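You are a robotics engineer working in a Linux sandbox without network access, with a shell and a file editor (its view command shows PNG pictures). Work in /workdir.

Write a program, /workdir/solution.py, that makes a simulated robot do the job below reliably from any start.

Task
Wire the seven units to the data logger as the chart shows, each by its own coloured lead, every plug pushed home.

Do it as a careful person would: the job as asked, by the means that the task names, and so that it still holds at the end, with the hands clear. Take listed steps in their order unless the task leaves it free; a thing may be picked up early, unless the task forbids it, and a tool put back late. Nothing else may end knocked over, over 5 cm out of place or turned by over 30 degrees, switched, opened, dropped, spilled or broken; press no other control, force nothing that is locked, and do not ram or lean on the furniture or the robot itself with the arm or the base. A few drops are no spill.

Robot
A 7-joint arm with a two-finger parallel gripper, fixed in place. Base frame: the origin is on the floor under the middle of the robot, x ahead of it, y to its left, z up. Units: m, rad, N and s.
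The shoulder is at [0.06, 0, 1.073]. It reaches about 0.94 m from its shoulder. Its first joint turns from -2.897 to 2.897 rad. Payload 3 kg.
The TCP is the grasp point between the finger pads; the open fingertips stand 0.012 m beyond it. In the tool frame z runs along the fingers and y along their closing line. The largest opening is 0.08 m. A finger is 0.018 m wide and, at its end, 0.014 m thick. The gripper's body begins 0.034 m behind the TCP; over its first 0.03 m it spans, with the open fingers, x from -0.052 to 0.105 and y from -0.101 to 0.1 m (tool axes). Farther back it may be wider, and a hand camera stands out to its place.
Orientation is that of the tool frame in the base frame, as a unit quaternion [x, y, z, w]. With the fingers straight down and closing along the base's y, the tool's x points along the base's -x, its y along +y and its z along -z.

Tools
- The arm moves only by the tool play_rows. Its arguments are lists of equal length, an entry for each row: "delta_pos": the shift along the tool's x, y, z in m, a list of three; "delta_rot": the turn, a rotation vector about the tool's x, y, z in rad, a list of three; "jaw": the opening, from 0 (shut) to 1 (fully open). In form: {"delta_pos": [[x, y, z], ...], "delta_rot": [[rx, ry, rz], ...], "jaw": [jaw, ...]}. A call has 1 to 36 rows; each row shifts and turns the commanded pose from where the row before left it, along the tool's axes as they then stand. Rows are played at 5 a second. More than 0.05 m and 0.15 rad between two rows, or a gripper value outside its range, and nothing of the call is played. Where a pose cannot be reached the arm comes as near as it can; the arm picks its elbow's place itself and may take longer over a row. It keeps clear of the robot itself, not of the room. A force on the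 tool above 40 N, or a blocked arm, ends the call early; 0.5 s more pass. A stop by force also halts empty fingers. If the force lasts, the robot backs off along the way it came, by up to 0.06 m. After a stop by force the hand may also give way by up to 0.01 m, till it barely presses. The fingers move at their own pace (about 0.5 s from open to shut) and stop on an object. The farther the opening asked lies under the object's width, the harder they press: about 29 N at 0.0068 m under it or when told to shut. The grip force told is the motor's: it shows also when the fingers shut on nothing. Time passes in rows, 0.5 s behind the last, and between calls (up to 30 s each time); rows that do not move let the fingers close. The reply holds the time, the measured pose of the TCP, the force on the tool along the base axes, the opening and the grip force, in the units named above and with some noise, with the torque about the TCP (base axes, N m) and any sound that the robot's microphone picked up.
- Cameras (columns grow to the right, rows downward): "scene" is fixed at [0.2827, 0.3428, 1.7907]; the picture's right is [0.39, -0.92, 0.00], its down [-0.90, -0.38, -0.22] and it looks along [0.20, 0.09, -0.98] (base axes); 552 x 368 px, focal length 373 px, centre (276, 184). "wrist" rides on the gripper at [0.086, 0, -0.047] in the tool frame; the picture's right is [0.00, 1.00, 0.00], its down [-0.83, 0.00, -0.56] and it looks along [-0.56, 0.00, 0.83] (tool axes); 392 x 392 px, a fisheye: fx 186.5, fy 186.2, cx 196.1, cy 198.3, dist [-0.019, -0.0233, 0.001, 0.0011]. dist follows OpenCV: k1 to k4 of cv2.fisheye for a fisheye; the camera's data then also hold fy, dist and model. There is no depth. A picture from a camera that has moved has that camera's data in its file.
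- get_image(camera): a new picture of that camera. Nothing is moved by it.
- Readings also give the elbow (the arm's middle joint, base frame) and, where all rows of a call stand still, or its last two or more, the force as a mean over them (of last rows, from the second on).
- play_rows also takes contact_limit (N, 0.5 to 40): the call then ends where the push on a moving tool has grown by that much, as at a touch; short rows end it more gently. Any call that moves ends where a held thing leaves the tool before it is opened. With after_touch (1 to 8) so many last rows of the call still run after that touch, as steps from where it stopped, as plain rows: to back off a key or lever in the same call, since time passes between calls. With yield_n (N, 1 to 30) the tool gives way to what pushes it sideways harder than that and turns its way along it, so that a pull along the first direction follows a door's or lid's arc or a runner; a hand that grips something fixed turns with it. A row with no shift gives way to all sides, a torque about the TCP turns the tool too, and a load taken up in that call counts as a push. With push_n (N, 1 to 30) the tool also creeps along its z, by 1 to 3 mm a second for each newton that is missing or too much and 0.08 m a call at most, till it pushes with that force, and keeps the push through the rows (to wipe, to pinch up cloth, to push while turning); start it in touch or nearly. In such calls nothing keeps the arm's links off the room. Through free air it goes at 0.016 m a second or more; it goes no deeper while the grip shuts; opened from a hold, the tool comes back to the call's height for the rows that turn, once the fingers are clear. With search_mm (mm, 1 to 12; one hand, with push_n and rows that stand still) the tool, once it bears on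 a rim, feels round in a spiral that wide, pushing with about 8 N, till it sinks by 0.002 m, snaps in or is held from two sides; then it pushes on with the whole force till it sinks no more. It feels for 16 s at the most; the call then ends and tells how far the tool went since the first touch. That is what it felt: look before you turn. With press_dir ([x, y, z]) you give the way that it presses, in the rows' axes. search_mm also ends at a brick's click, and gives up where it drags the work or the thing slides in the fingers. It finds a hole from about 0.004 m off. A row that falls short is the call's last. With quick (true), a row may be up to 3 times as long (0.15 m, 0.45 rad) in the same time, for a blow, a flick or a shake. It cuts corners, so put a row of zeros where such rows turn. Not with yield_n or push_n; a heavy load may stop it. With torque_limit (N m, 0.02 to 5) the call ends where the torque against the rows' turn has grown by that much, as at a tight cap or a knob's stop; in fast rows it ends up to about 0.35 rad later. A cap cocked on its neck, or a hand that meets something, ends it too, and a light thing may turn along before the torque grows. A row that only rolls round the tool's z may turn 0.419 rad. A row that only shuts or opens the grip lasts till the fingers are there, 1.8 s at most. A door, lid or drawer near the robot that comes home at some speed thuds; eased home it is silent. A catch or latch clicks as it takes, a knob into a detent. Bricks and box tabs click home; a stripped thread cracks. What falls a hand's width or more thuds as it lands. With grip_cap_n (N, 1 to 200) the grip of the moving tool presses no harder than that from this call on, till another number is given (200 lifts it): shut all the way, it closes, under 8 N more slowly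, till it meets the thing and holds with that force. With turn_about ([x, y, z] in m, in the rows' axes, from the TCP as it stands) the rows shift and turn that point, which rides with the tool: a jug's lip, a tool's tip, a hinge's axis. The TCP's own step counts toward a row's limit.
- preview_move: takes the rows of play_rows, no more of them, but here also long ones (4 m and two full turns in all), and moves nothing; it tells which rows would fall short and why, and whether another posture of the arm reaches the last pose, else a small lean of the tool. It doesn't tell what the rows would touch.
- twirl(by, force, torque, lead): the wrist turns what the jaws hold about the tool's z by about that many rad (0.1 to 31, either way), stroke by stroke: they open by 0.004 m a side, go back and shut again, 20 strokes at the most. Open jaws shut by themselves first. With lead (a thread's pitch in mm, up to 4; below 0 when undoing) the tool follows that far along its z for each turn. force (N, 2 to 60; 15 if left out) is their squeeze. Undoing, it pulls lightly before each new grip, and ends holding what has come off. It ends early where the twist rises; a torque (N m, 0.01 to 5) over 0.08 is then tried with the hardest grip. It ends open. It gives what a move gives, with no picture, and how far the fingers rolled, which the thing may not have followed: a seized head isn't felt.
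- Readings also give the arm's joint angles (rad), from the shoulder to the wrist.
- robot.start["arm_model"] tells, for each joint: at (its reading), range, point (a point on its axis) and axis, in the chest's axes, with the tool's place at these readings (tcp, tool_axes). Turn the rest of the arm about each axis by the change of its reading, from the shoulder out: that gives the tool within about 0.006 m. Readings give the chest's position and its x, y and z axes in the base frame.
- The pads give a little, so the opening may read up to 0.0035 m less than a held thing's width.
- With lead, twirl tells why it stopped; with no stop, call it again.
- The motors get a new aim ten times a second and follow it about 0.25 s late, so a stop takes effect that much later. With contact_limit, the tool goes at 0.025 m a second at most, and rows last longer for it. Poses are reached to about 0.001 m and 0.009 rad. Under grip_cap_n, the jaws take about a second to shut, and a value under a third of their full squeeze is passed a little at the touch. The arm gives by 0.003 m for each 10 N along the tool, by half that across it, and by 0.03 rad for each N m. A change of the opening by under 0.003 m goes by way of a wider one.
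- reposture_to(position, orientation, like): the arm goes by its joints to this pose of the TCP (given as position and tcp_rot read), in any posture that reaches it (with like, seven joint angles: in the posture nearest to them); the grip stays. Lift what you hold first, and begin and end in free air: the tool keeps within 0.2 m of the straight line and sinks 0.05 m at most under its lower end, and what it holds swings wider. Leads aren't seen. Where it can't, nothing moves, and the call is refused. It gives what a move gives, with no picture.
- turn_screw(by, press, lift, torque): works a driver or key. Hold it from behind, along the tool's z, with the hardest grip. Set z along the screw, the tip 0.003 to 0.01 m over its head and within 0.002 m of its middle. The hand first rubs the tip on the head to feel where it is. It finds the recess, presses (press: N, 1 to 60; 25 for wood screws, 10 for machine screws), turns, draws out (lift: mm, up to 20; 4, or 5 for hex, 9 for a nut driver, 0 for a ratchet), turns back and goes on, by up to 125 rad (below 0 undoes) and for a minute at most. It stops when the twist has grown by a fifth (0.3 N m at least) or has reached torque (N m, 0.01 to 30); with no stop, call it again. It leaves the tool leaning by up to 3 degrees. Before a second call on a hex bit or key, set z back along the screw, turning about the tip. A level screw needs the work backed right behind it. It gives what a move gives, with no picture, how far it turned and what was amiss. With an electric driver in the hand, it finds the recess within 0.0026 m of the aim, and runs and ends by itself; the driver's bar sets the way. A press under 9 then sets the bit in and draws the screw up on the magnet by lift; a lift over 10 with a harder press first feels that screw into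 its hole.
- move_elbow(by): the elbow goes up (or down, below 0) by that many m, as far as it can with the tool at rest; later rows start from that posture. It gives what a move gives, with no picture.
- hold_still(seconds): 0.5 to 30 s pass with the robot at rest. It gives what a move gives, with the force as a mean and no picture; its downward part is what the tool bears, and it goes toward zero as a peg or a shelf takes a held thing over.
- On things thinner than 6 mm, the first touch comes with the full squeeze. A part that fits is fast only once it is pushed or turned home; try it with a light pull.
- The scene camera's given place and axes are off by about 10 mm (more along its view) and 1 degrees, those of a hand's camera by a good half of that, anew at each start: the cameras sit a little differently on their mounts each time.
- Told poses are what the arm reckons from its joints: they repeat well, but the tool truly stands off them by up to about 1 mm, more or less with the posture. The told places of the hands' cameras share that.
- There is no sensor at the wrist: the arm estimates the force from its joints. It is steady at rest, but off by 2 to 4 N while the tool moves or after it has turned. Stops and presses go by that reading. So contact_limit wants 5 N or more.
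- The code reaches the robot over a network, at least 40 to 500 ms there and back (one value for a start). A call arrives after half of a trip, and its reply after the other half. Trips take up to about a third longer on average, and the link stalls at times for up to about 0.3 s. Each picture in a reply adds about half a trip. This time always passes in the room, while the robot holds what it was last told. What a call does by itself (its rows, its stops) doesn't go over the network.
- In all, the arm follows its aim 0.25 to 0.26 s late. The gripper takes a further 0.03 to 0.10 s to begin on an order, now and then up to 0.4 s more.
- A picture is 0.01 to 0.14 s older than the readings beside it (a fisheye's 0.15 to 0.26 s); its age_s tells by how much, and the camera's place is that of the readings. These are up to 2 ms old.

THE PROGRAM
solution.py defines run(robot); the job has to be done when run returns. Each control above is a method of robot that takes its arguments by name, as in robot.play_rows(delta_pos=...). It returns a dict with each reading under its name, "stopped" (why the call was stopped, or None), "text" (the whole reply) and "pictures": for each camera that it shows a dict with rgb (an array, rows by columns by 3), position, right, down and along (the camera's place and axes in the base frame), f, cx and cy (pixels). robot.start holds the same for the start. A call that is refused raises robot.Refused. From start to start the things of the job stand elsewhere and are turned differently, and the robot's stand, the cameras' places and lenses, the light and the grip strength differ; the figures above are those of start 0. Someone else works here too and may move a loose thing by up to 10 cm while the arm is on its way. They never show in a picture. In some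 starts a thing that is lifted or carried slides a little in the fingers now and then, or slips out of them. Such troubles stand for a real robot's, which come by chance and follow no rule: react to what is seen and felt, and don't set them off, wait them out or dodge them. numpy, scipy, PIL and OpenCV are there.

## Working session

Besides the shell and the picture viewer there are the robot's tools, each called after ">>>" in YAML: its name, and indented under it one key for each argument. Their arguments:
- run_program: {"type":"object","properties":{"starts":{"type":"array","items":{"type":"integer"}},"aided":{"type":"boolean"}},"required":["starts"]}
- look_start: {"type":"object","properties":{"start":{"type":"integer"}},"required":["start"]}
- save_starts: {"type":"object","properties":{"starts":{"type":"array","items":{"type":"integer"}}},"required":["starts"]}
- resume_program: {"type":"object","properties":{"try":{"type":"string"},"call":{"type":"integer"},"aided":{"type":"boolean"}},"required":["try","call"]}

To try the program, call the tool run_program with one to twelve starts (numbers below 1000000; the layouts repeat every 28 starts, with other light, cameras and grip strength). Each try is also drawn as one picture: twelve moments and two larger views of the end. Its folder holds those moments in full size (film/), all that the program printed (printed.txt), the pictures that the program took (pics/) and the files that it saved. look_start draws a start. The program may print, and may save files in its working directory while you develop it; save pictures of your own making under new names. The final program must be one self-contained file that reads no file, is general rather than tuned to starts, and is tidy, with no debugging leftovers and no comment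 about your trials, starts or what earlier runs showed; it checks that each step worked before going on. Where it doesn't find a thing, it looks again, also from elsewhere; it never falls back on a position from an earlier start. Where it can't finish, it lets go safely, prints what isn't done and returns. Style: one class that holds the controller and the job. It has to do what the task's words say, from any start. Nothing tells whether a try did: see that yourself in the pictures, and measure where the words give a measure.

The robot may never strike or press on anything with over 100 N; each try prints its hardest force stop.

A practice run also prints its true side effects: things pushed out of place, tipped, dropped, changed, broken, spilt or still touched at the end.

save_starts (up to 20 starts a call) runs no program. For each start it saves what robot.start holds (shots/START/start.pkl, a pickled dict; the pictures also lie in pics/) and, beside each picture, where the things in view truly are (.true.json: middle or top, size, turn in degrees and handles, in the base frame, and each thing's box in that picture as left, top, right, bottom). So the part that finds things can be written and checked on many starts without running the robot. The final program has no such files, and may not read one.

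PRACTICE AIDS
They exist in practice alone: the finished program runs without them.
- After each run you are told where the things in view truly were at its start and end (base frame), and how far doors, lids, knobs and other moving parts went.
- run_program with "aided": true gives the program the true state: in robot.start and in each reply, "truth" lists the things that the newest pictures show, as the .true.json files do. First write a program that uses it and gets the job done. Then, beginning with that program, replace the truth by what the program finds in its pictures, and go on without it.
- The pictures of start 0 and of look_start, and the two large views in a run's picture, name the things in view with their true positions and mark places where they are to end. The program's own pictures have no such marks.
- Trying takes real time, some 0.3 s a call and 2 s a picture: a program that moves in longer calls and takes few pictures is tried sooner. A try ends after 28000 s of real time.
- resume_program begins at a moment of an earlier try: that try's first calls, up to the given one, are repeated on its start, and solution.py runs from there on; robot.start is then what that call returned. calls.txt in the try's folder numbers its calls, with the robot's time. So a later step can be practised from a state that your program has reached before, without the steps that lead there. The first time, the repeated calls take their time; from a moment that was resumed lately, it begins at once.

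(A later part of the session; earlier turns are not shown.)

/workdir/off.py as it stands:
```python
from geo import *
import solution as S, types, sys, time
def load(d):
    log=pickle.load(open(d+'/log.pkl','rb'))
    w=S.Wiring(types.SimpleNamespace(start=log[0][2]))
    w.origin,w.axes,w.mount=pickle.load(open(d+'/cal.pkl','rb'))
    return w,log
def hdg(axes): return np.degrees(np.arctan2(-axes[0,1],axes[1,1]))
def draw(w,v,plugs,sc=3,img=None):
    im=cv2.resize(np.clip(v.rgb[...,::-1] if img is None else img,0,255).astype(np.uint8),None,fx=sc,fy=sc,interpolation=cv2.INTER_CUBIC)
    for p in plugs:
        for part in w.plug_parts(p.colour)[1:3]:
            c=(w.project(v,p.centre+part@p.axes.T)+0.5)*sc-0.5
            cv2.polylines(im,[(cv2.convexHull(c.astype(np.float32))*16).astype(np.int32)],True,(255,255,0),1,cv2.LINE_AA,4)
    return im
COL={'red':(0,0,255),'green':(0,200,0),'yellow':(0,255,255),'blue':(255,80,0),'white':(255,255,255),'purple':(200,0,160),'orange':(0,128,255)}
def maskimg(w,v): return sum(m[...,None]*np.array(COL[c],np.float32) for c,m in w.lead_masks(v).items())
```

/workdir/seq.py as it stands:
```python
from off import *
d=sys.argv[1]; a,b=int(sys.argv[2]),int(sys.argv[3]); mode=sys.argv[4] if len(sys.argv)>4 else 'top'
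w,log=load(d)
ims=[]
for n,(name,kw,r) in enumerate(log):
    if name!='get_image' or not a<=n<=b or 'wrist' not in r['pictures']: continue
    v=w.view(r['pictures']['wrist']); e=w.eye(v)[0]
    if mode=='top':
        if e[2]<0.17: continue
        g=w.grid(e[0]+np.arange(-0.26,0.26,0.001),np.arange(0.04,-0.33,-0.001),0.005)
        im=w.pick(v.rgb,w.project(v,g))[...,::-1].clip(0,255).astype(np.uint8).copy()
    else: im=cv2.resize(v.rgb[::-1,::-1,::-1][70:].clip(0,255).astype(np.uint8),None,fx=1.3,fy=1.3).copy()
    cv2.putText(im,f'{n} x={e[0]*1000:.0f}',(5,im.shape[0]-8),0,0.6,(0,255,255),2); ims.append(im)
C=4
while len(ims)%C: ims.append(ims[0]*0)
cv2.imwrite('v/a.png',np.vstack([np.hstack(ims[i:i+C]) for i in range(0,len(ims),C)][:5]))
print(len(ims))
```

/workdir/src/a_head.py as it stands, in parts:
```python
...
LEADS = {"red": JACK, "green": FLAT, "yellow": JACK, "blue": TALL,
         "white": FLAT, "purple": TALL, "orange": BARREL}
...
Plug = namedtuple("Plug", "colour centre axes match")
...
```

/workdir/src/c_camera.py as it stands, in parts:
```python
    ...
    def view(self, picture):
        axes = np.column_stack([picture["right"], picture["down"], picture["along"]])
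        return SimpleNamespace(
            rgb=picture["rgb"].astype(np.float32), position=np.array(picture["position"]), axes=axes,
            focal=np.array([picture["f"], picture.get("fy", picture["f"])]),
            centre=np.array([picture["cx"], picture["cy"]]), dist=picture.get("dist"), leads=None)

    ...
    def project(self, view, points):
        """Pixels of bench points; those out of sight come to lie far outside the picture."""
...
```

View /workdir/v/a.png

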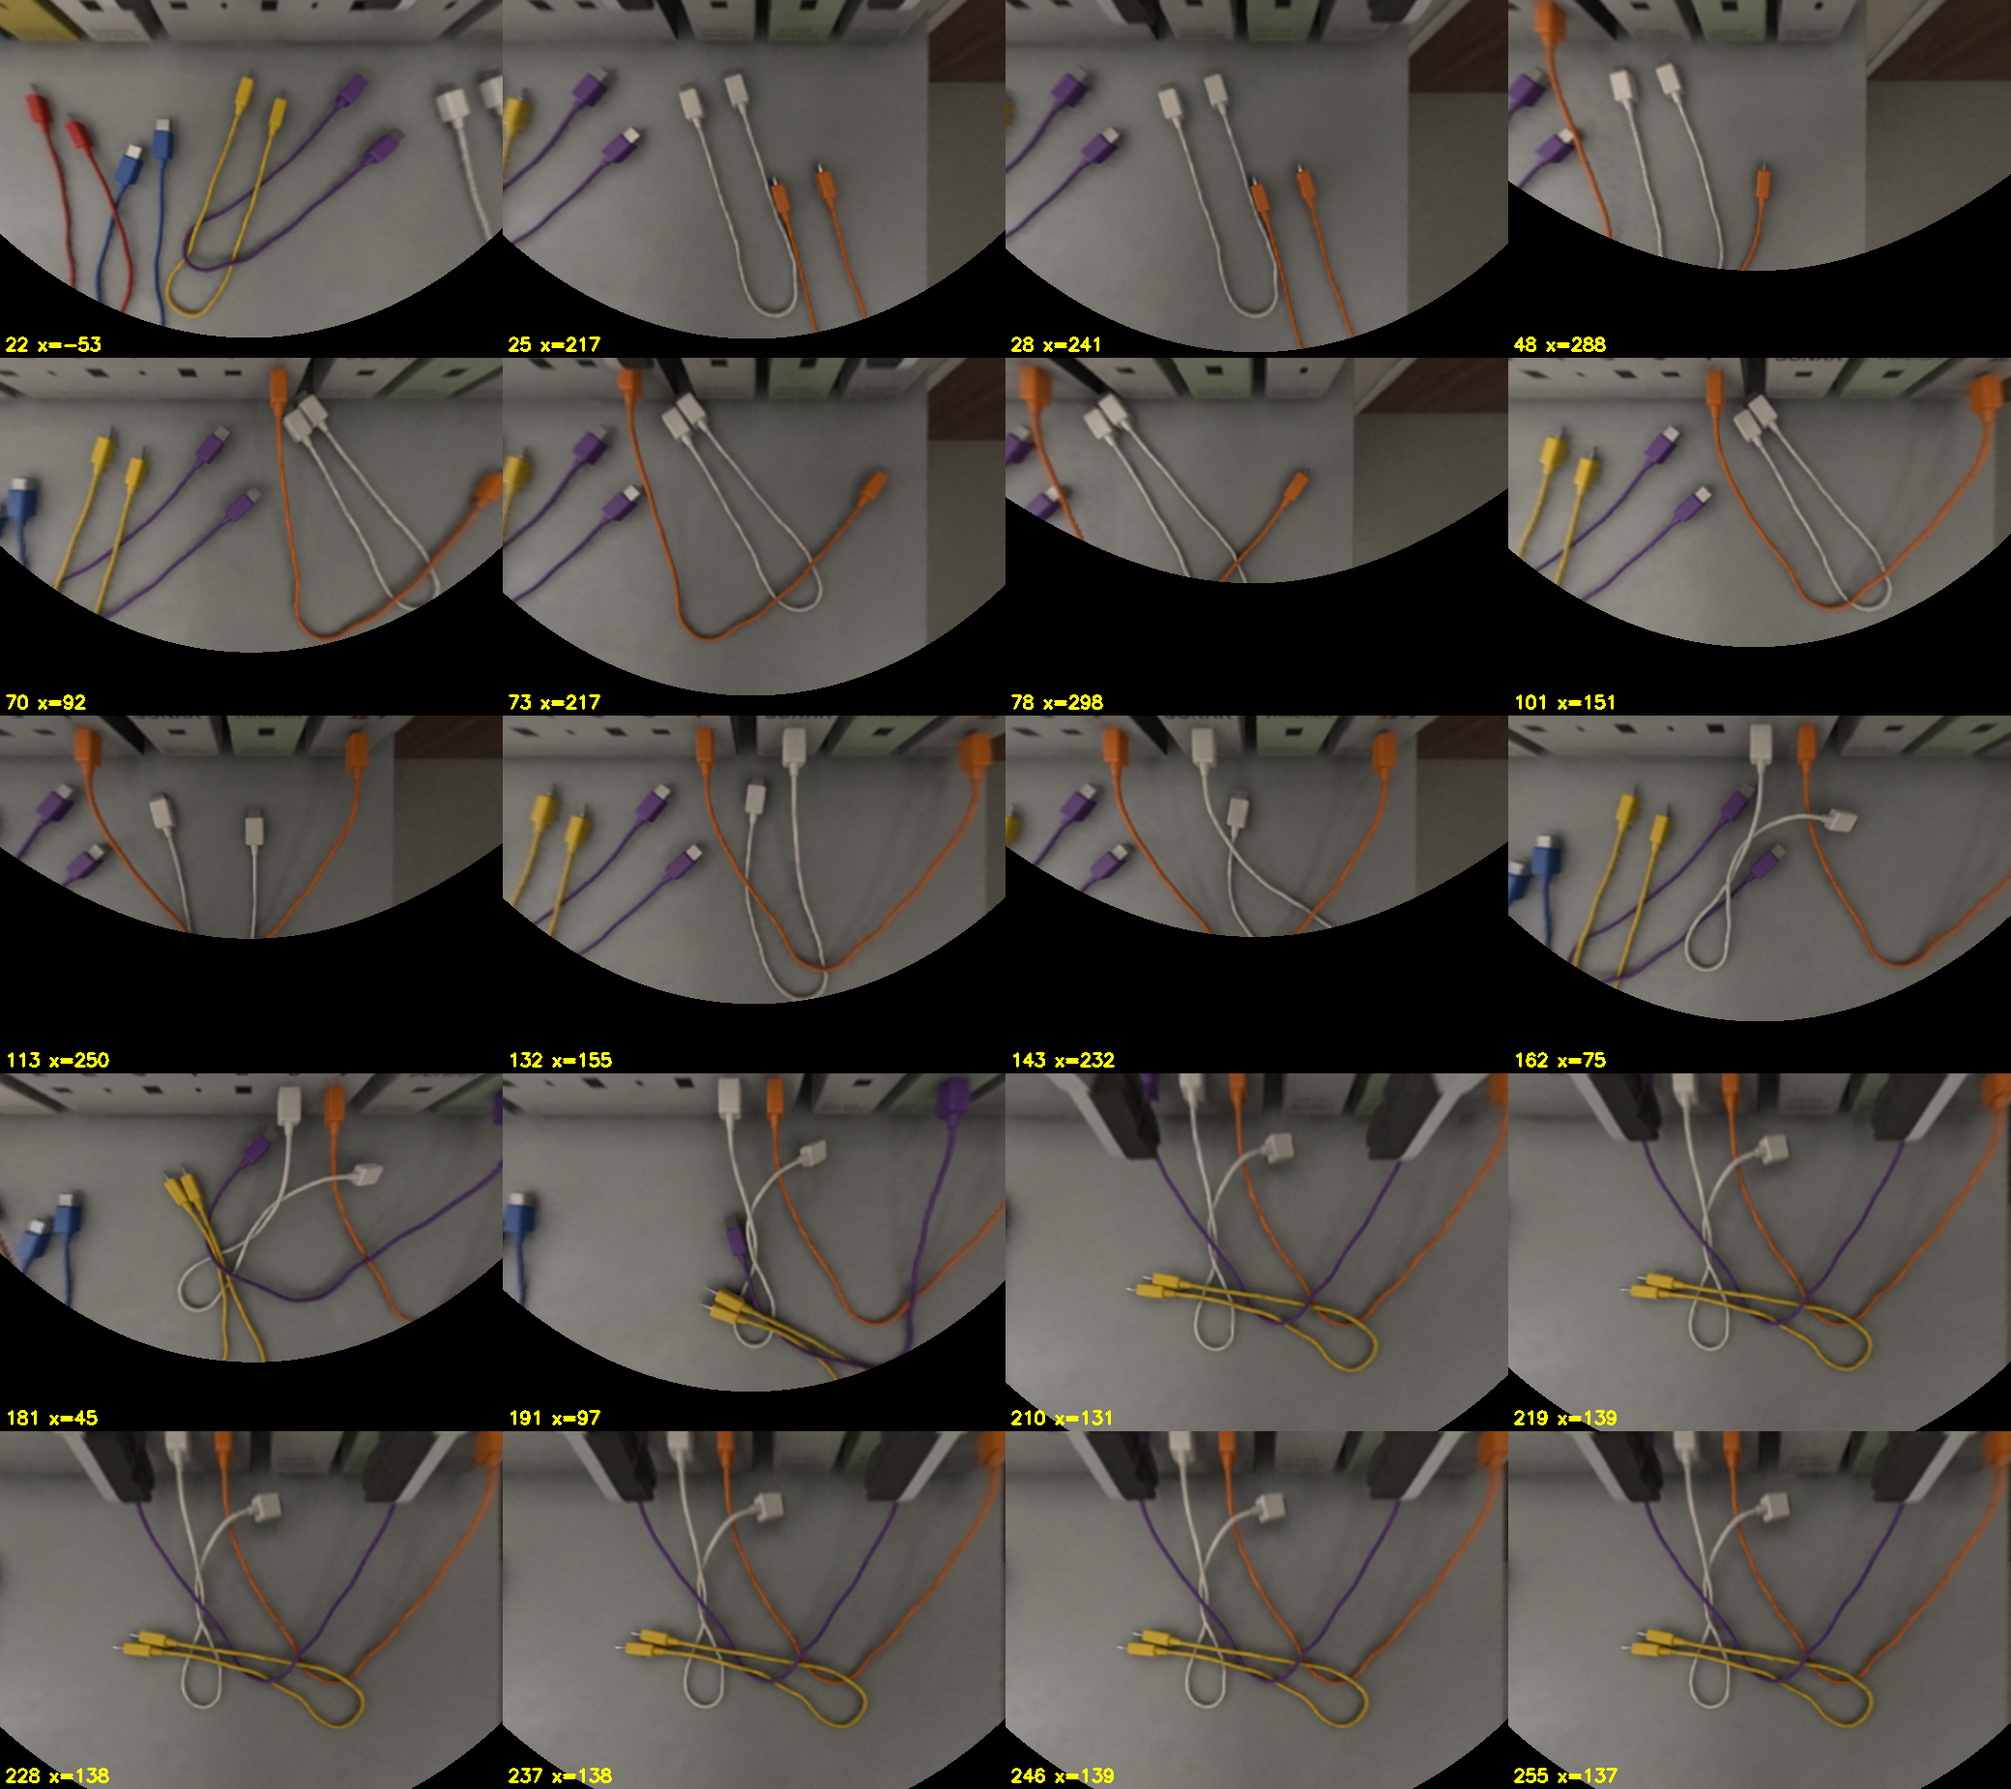

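```bash
cd /workdir && cat > tr.py <<'E'
from off import *
d=sys.argv[1]; a,b=int(sys.argv[2]),int(sys.argv[3]); cols=sys.argv[4:]
w,log=load(d)
mm=lambda p:(np.asarray(p)*1000).round().astype(int).tolist()
for n,(name,kw,r) in enumerate(log):
    if not a<=n<=b or name=='preview_move': continue
    out=[]
    for t in r.get('truth',[]):
        if t['name'].endswith('plug') and t['name'].split()[0] in cols:
            y=np.radians(t['yaw']+90);h=np.array([np.cos(y),np.sin(y),0])@w.axes
            out.append((t['name'][0],mm((np.array(t['centre'])-w.origin)@w.axes),round(np.degrees(np.arctan2(-h[0],h[1]))),t.get('tilt')))
    s=''
    if 'position' in r: s=f"{mm((np.array(r['position'])-w.origin)@w.axes)} F{(np.array(r['wrist_force'])@w.axes).round().astype(int).tolist()} w{r['width']*1000:.1f}"
    print(n,name[:4],s,(r.get('stopped') or '')[:45],[l for l in r['text'].split('\n') if l.startswith('heard')] or '',out)
E
python3 tr.py runs/009_start0 143 162 white; python3 tr.py runs/009_start17 186 198 white; python3 - <<'E'
import pickle
log=pickle.load(open('/workdir/runs/009_start0/log.pkl','rb'))
print(log[150][2]['truth'][:3]); print(log[155][2]['text'])
E
```

```text
143 get_    [('w', [187, -15, 39], 0, 90), ('w', [212, -62, 5], -10, 90)]
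145 play [211, -67, 75] F[1, -2, 0] w60.0   [('w', [187, -15, 39], 0, 90), ('w', [212, -62, 5], -10, 90)]
146 get_    [('w', [187, -15, 39], 0, 90), ('w', [212, -62, 5], -10, 90)]
147 play [210, -66, 65] F[1, 0, -1] w31.0   [('w', [187, -15, 39], 0, 90), ('w', [212, -62, 5], -10, 90)]
148 play [210, -66, 44] F[2, 0, 1] w31.0   [('w', [187, -15, 38], 0, 93), ('w', [211, -62, 5], -10, 90)]
149 play [210, -67, 19] F[-1, -1, 1] w31.0   [('w', [187, -16, 29], 1, 116), ('w', [211, -60, 6], -8, 94)]
150 play [211, -66, 20] F[0, -1, 0] w17.0  ['heard: pop'] [('w', [189, -19, 27], 2, 120), ('w', [210, -62, 6], -5, 93)]
151 play [76, -54, 44] F[-1, -1, 0] w17.0   [('w', [148, -55, 22], -69, 74), ('w', [75, -50, 30], -1, 93)]
152 get_    [('w', [148, -55, 22], -69, 74), ('w', [75, -50, 30], -1, 93)]
153 play [76, -33, 53] F[-1, 0, 1] w16.9   [('w', [153, -65, 18], -93, 65), ('w', [76, -28, 39], -1, 93)]
154 play [76, -23, 53] F[2, 0, 0] w16.9 stopped in row 14: the force on the tool chan  [('w', [153, -71, 16], -105, 63), ('w', [76, -19, 39], -1, 91)]
155 play [76, -24, 52] F[3, 3, -2] w16.9   [('w', [153, -71, 16], -105, 63), ('w', [76, -19, 38], -1, 91)]
156 play [76, -19, 53] F[-2, -21, 1] w16.9  ['heard: snap'] [('w', [153, -72, 16], -108, 62), ('w', [75, -15, 39], 0, 90)]
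157 play [76, -19, 53] F[-1, -18, 1] w16.9   [('w', [153, -72, 16], -108, 62), ('w', [75, -15, 39], 0, 90)]
158 play [76, -19, 52] F[-1, -1, -1] w21.9   [('w', [153, -72, 16], -108, 62), ('w', [75, -15, 39], 0, 91)]
159 play [76, -14, 92] F[-2, 0, -2] w21.9   [('w', [153, -72, 16], -108, 62), ('w', [75, -15, 39], 0, 91)]
161 play [78, -43, 134] F[-2, 1, -2] w79.9   [('w', [153, -72, 16], -108, 62), ('w', [75, -15, 39], 0, 91)]
162 get_    [('w', [153, -72, 16], -108, 62), ('w', [75, -15, 39], 0, 91)]
186 get_    [('w', [77, -14, 39], 0, 90), ('w', [188, -15, 39], 0, 89)]
187 play [106, -187, 60] F[-1, 1, 1] w12.0   [('w', [77, -14, 39], 0, 90), ('w', [188, -15, 39], 0, 89)]
188 play [106, -186, 35] F[-1, -1, 2] w12.0   [('w', [77, -14, 39], 0, 90), ('w', [188, -15, 39], 0, 89)]
189 play [106, -186, 15] F[1, -2, 2] w11.7 stopped in row 6: the force on the tool chang  [('w', [77, -14, 39], 0, 90), ('w', [188, -15, 39], 0, 89)]
190 play [106, -187, 15] F[1, 0, -1] w12.0   [('w', [77, -14, 39], 0, 90), ('w', [188, -15, 39], 0, 89)]
191 play [106, -187, 15] F[1, 0, -1] w2.3   [('w', [77, -14, 39], 0, 90), ('w', [188, -15, 39], -1, 89)]
192 play [206, -231, 17] F[2, 1, -1] w2.3  ['heard: pop'] [('w', [77, -14, 39], 0, 90), ('w', [201, -32, 5], -178, 90)]
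193 play [206, -231, 18] F[2, 1, -2] w6.7   [('w', [77, -14, 39], 0, 90), ('w', [202, -32, 5], -176, 90)]
194 play [205, -231, 90] F[1, 3, -4] w6.7   [('w', [77, -14, 39], 0, 90), ('w', [203, -49, 10], -173, 72)]
197 play [205, -44, 153] F[1, 1, -2] w80.0   [('w', [77, -14, 39], 0, 90), ('w', [206, -47, 5], -26, 89)]
198 get_    [('w', [77, -14, 39], 0, 90), ('w', [206, -47, 5], -26, 89)]
[{'name': 'red lead', 'centre': [0.348, 0.452, 0.745], 'corners': [[0.272, 0.395, 0.742], [0.299, 0.372, 0.742], [0.417, 0.517, 0.749], [0.401, 0.568, 0.746]], 'top_z': 0.75}, {'name': 'red plug', 'centre': [0.413, 0.588, 0.746], 'size': [0.012, 0.012, 0.052], 'yaw': -30.0, 'tilt': 90, 'foot_top_z': [0.74, 0.752]}, {'name': 'red plug', 'centre': [0.423, 0.54, 0.747], 'size': [0.012, 0.012, 0.052], 'yaw': -16.0, 'tilt': 86, 'foot_top_z': [0.739, 0.755]}]
time_s: 239.4
position: [0.6931, 0.3768, 0.7938]
tcp_rot: [-0.38, 0.917, 0.046, 0.115]
wrist_force: [4.3, 0.3, -2.2]
moment: [0.31, -0.11, -0.11]
width: 0.0169
finger_force: 28.9
joint angles: [0.492, 0.86, 0.047, 1.59, 0.059, 0.452, -0.316]
elbow: [0.3172, 0.1421, 1.2171]
joints allow a turn about the tool's z of: [2.793, -3.84]
chest position: [-0.0001, -0.0, 1.073]
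chest axes: [[1.0, 0.0, -0.0001], [0.0, 1.0, -0.0001], [0.0001, 0.0001, 1.0]]
```

```bash
cd /workdir && cat >> off.py <<'E'
mm=lambda p:(np.asarray(p)*1000).round(1).tolist()
def notes(d): return pickle.load(open(d+'/notes.pkl','rb'))
def P(t): return S.Plug(*t)
def truth(w,r,colour,near):
    best=None
    for t in r.get('truth',[]):
        if t['name']==colour+' plug':
            c=(np.array(t['centre'])-w.origin)@w.axes
            if np.linalg.norm(c-near)<0.02: best=(c,t)
    return best
E
cat > t13.py <<'E'
from off import *
ims=[]
for d in ('runs/009_start0','runs/009_start17'):
    w,log=load(d)
    for what,n,a,(pl,tu),fl in notes(d):
        if what!='in hand': continue
        h,q=P(a[1]),P(a[2]); v=w.view(log[a[0]][2]['pictures']['wrist'])
        B=lambda p:S.Plug(p.colour,pl+tu@p.centre,tu@p.axes,0)
        h,q=B(h),B(q); t=truth(w,log[n][2],h.colour,h.centre)
        k=S.LEADS[h.colour]
        s=''
        if t:
            pit=np.radians(t[1]['tilt']-90); c=t[0]+np.array([0,np.cos(pit),np.sin(pit)])*(S.SLEEVE-k.tip)/2+[0,0,w.origin[2]-0.74]*np.array(0)
            s=f"true-nominal {mm(c-h.centre)} pitch {t[1]['tilt']-90}"
        print(d[-2:],n,h.colour,'fit',mm(q.centre-h.centre),round(np.degrees(np.arcsin(q.axes[2,1])),1),s)
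        im=draw(w,v,[h],6); c=(w.project(v,h.centre)*6).astype(int)
        im=im[c[1]-200:c[1]+160,c[0]-170:c[0]+170].copy(); cv2.putText(im,f'{n}',(5,20),0,0.6,(0,255,255),2); ims.append(im)
while len(ims)%6: ims.append(ims[0]*0)
cv2.imwrite('v/a.png',np.vstack([np.hstack(ims[i:i+6]) for i in range(0,len(ims),6)]))
E
python3 t13.py
```

```text
t0 37 orange fit [-0.1, -0.2, -0.7] 6.7 
t0 59 orange fit [-0.8, -0.4, 0.2] 11.1 
t0 89 orange fit [-1.0, -0.3, -1.2] 7.9 
t0 122 white fit [-0.6, -0.6, -3.1] 17.1 true-nominal [-0.9, -0.1, -1.4] pitch 0
t0 152 white fit [-1.0, -0.5, -2.6] 19.8 true-nominal [-1.2, -0.3, -1.4] pitch 3
t0 171 purple fit [-0.9, 0.6, -0.4] 1.1 
t0 200 purple fit [-0.3, 0.2, -0.4] 3.2 
t0 291 blue fit [-0.8, 0.1, -0.6] 3.2 true-nominal [-1.0, -0.3, -1.4] pitch 0
t0 310 blue fit [-0.1, 0.1, 0.4] 5.8 true-nominal [-0.7, -1.2, -0.5] pitch 4
t0 421 green fit [0.2, -0.2, 0.3] 1.2 true-nominal [0.7, -1.9, -0.4] pitch 0
t0 441 green fit [-0.8, -0.2, -0.0] 8.2 true-nominal [-0.6, -2.2, -1.4] pitch 5
17 38 orange fit [-0.6, -0.1, -0.7] 10.8 
17 62 orange fit [-1.1, -0.1, -0.8] 8.6 
17 91 orange fit [0.2, 0.0, -0.6] 7.2 
17 120 orange fit [0.2, 0.5, -2.2] 5.0 
17 151 white fit [-2.2, -0.2, -3.3] -3.4 true-nominal [0.1, 0.6, -1.2] pitch 1
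17 172 white fit [-2.9, -0.1, -1.7] -6.3 true-nominal [-0.4, 1.5, -0.2] pitch -2
17 254 purple fit [-1.2, 0.5, -1.0] -1.6 
17 317 yellow fit [-0.6, -2.8, 7.5] 46.6 true-nominal [0.6, -1.2, -1.2] pitch 1
17 336 yellow fit [-2.1, -0.3, 0.2] 6.7 true-nominal [-1.0, 0.0, -1.2] pitch 1
17 388 blue fit [-1.1, 0.4, 0.3] 0.2 true-nominal [1.0, -0.2, -1.2] pitch 1
17 407 blue fit [-0.7, -0.0, 0.8] -4.7 true-nominal [0.6, -1.9, -0.2] pitch -1
17 426 red fit [-1.4, 0.0, -0.2] 7.9 true-nominal [0.1, -0.1, -0.2] pitch 1
17 447 red fit [-1.3, 0.1, -0.7] 7.2 true-nominal [-0.0, -0.7, -1.2] pitch 0
17 478 green fit [-1.1, 0.4, 0.1] -0.3 true-nominal [0.6, -0.7, -0.3] pitch 0
17 498 green fit [-1.4, 0.6, 0.3] 1.8 true-nominal [-0.0, 0.5, -1.2] pitch 0
```

View /workdir/v/a.png

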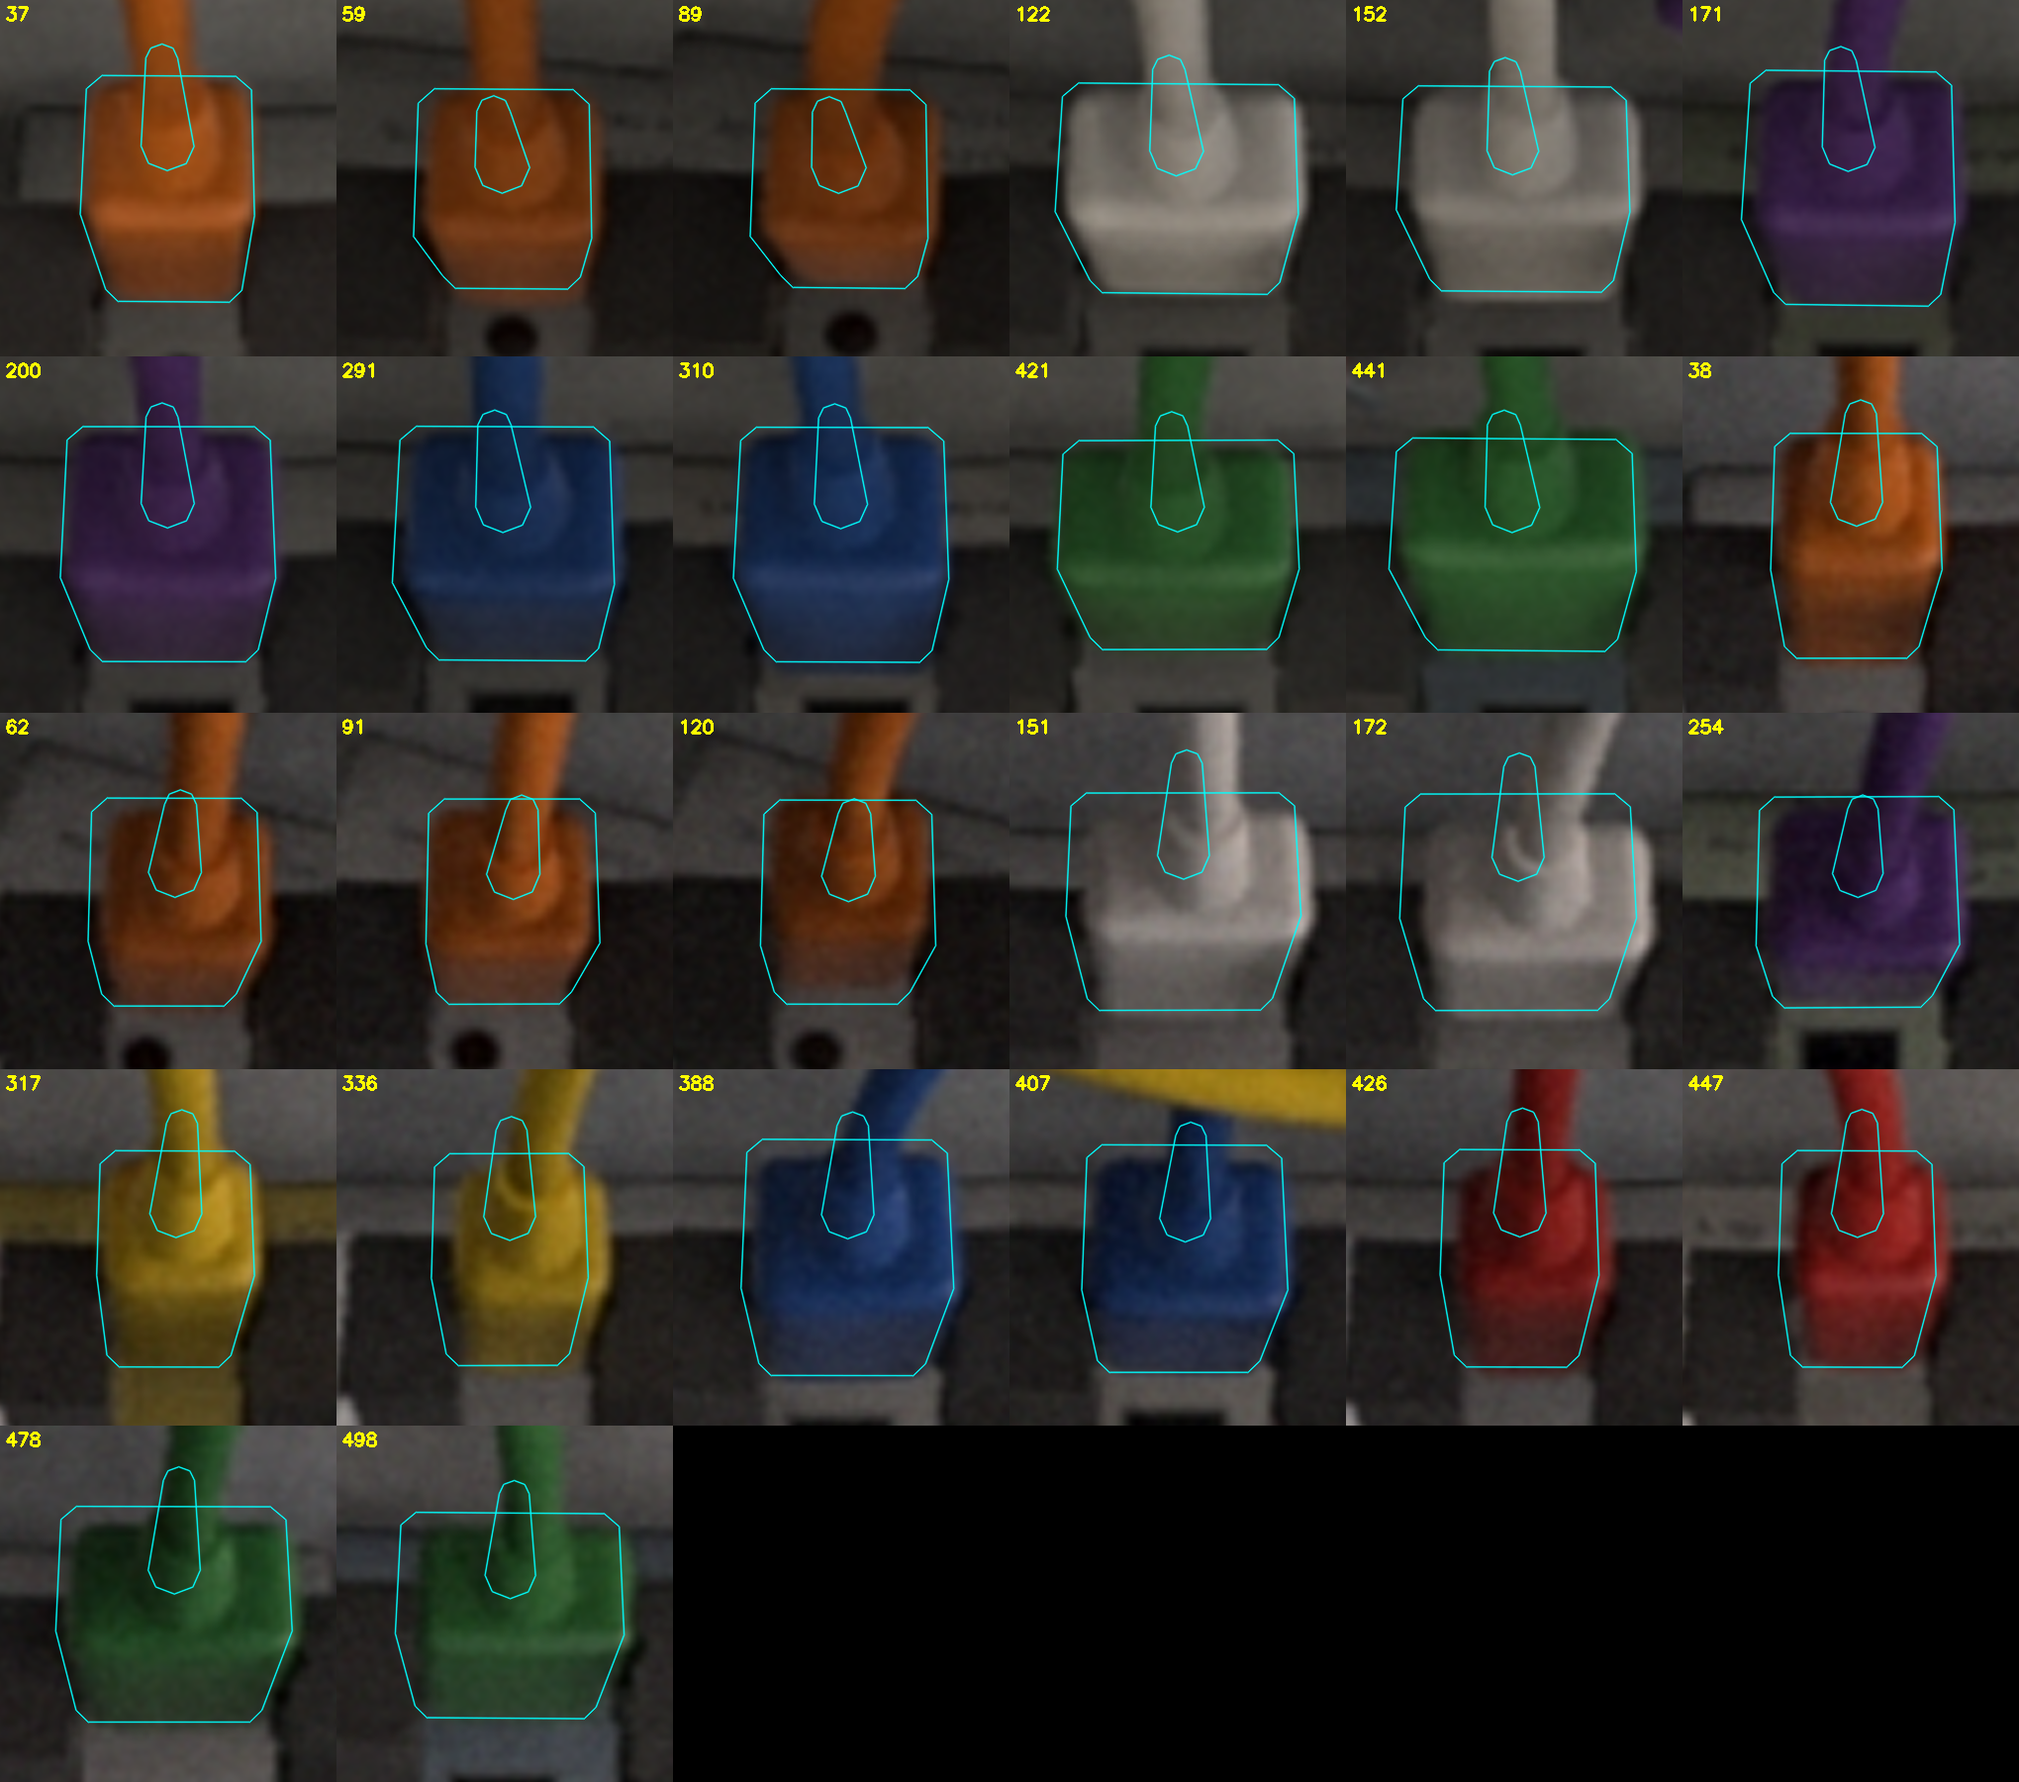

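```bash
cd /workdir && python3 tr.py runs/009_start17 348 379 blue | cut -c1-200; python3 tr.py runs/009_start0 320 334 red | cut -c1-200;  python3 seq.py runs/009_start17 240 516
```

```text
348 get_    [('b', [-156, -58, 6], -42, 90), ('b', [-111, -47, 6], -60, 90)]
349 play [-169, -86, 58] F[-2, -3, 2] w12.0   [('b', [-156, -58, 6], -42, 90), ('b', [-111, -47, 6], -60, 90)]
350 play [-170, -86, 35] F[-1, -1, 3] w12.0   [('b', [-156, -58, 6], -42, 90), ('b', [-111, -47, 6], -60, 90)]
351 play [-171, -86, 17] F[0, 0, 1] w12.0 stopped in row 6: the force on the tool chang  [('b', [-155, -56, 10], -40, 108), ('b', [-112, -46, 6], -60, 90)]
352 play [-169, -87, 18] F[-1, 0, -1] w12.0   [('b', [-154, -55, 9], -39, 104), ('b', [-112, -46, 6], -60, 90)]
353 play [-169, -87, 18] F[-1, 0, -2] w0.0   [('b', [-152, -53, 8], -38, 96), ('b', [-112, -45, 6], -59, 90)]
354 play [-169, -86, 17] F[0, 0, -2] w3.9   [('b', [-159, -47, 8], -25, 99), ('b', [-112, -45, 6], -59, 90)]
355 play [-168, -87, 90] F[0, 0, -2] w3.9   [('b', [-159, -47, 6], -31, 90), ('b', [-112, -45, 6], -59, 90)]
357 play [-113, -29, 132] F[-1, 1, -2] w80.0   [('b', [-159, -47, 6], -31, 90), ('b', [-112, -45, 6], -59, 90)]
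358 get_    [('b', [-159, -47, 6], -31, 90), ('b', [-112, -45, 6], -59, 90)]
359 play [-172, -88, 60] F[-1, 0, 0] w12.0   [('b', [-159, -47, 6], -31, 90), ('b', [-112, -45, 6], -59, 90)]
360 play [-172, -88, 35] F[-1, 1, 0] w12.0   [('b', [-159, -47, 6], -31, 90), ('b', [-112, -45, 6], -59, 90)]
361 play [-172, -88, 15] F[0, 0, -1] w12.0 stopped in row 6: the force on the tool chang  [('b', [-159, -47, 9], -31, 104), ('b', [-112, -45, 6], -59, 90)]
362 play [-172, -90, 16] F[-1, 1, -1] w12.0   [('b', [-159, -48, 10], -29, 105), ('b', [-112, -45, 6], -59, 90)]
363 play [-171, -90, 16] F[-1, 1, -1] w0.0   [('b', [-152, -53, 10], -32, 104), ('b', [-113, -44, 6], -57, 90)]
364 play [-171, -90, 16] F[0, 1, -1] w3.9   [('b', [-155, -50, 9], -31, 103), ('b', [-113, -44, 6], -56, 90)]
365 play [-172, -90, 89] F[0, -1, -4] w3.9   [('b', [-154, -49, 6], -34, 90), ('b', [-113, -44, 6], -56, 90)]
367 play [-114, -29, 132] F[0, -1, -1] w80.0   [('b', [-154, -49, 6], -34, 90), ('b', [-113, -44, 6], -56, 90)]
368 get_    [('b', [-154, -49, 6], -34, 90), ('b', [-113, -44, 6], -56, 90)]
369 play [-168, -84, 59] F[1, -1, 0] w12.0   [('b', [-154, -49, 6], -34, 90), ('b', [-113, -44, 6], -56, 90)]
370 play [-169, -86, 35] F[2, -1, 0] w12.0   [('b', [-154, -49, 6], -34, 90), ('b', [-113, -44, 6], -56, 90)]
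371 play [-168, -86, 15] F[-2, -1, 3] w11.7 stopped in row 6: the force on the tool chang  [('b', [-155, -50, 11], -35, 112), ('b', [-113, -44, 6], -56, 90)]
372 play [-168, -86, 15] F[-2, 1, 0] w12.0   [('b', [-155, -50, 11], -33, 109), ('b', [-113, -44, 6], -56, 90)]
373 play [-168, -86, 16] F[-2, 0, 0] w2.3   [('b', [-154, -51, 10], -27, 108), ('b', [-113, -44, 6], -57, 91)]
374 play [-105, -148, 18] F[-2, 1, -1] w2.3   [('b', [-166, -45, 6], -23, 90), ('b', [-107, -78, 6], 2, 90)]
375 play [-106, -148, 18] F[-1, 1, -2] w6.2   [('b', [-166, -45, 6], -23, 90), ('b', [-100, -50, 6], -21, 90)]
376 play [-105, -149, 89] F[-1, 1, -2] w6.2   [('b', [-166, -45, 6], -23, 90), ('b', [-100, -50, 6], -21, 90)]
378 play [-105, -27, 135] F[-2, 0, -1] w79.6   [('b', [-166, -45, 6], -23, 90), ('b', [-100, -50, 6], -21, 90)]
379 get_    [('b', [-166, -45, 6], -23, 90), ('b', [-100, -50, 6], -21, 90)]
320 get_    [('r', [-273, -71, 5], 23, 90), ('r', [-252, -39, 5], 33, 90)]
321 play [-223, -79, 60] F[0, -1, 0] w11.9   [('r', [-273, -71, 5], 23, 90), ('r', [-252, -39, 5], 33, 90)]
322 play [-224, -78, 35] F[0, 0, -2] w11.9   [('r', [-273, -71, 5], 23, 90), ('r', [-252, -39, 5], 33, 90)]
323 play [-224, -80, 12] F[3, 1, 1] w11.9 stopped in row 7: the force on the tool passe  [('r', [-273, -71, 5], 23, 90), ('r', [-252, -39, 5], 33, 90)]
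324 play [-224, -80, 13] F[2, 2, 1] w11.9   [('r', [-273, -71, 5], 23, 90), ('r', [-252, -39, 5], 33, 90)]
325 play [-224, -80, 13] F[2, 2, 1] w2.7   [('r', [-273, -71, 5], 23, 90), ('r', [-251, -38, 5], 33, 90)]
326 play [-320, -128, 17] F[2, 1, 0] w2.8   [('r', [-277, -71, 5], 3, 90), ('r', [-321, -79, 6], 0, 85)]
327 play [-320, -128, 17] F[1, 0, 0] w7.6   [('r', [-277, -71, 5], 3, 90), ('r', [-328, -80, 5], 10, 88)]
328 play [-319, -128, 90] F[2, 0, 2] w7.6   [('r', [-280, -67, 5], -2, 90), ('r', [-327, -83, 66], 5, 69)]
330 play [-272, -28, 133] F[2, 1, 0] w79.6   [('r', [-288, -59, 5], 19, 90), ('r', [-308, -47, 6], 29, 87)]
331 get_    [('r', [-288, -59, 5], 19, 90), ('r', [-308, -47, 6], 29, 87)]
333 play [-330, -78, 133] F[1, 0, 1] w79.6   [('r', [-288, -59, 5], 19, 90), ('r', [-308, -47, 6], 29, 87)]
334 get_    [('r', [-288, -59, 5], 19, 90), ('r', [-308, -47, 6], 29, 87)]
24
```

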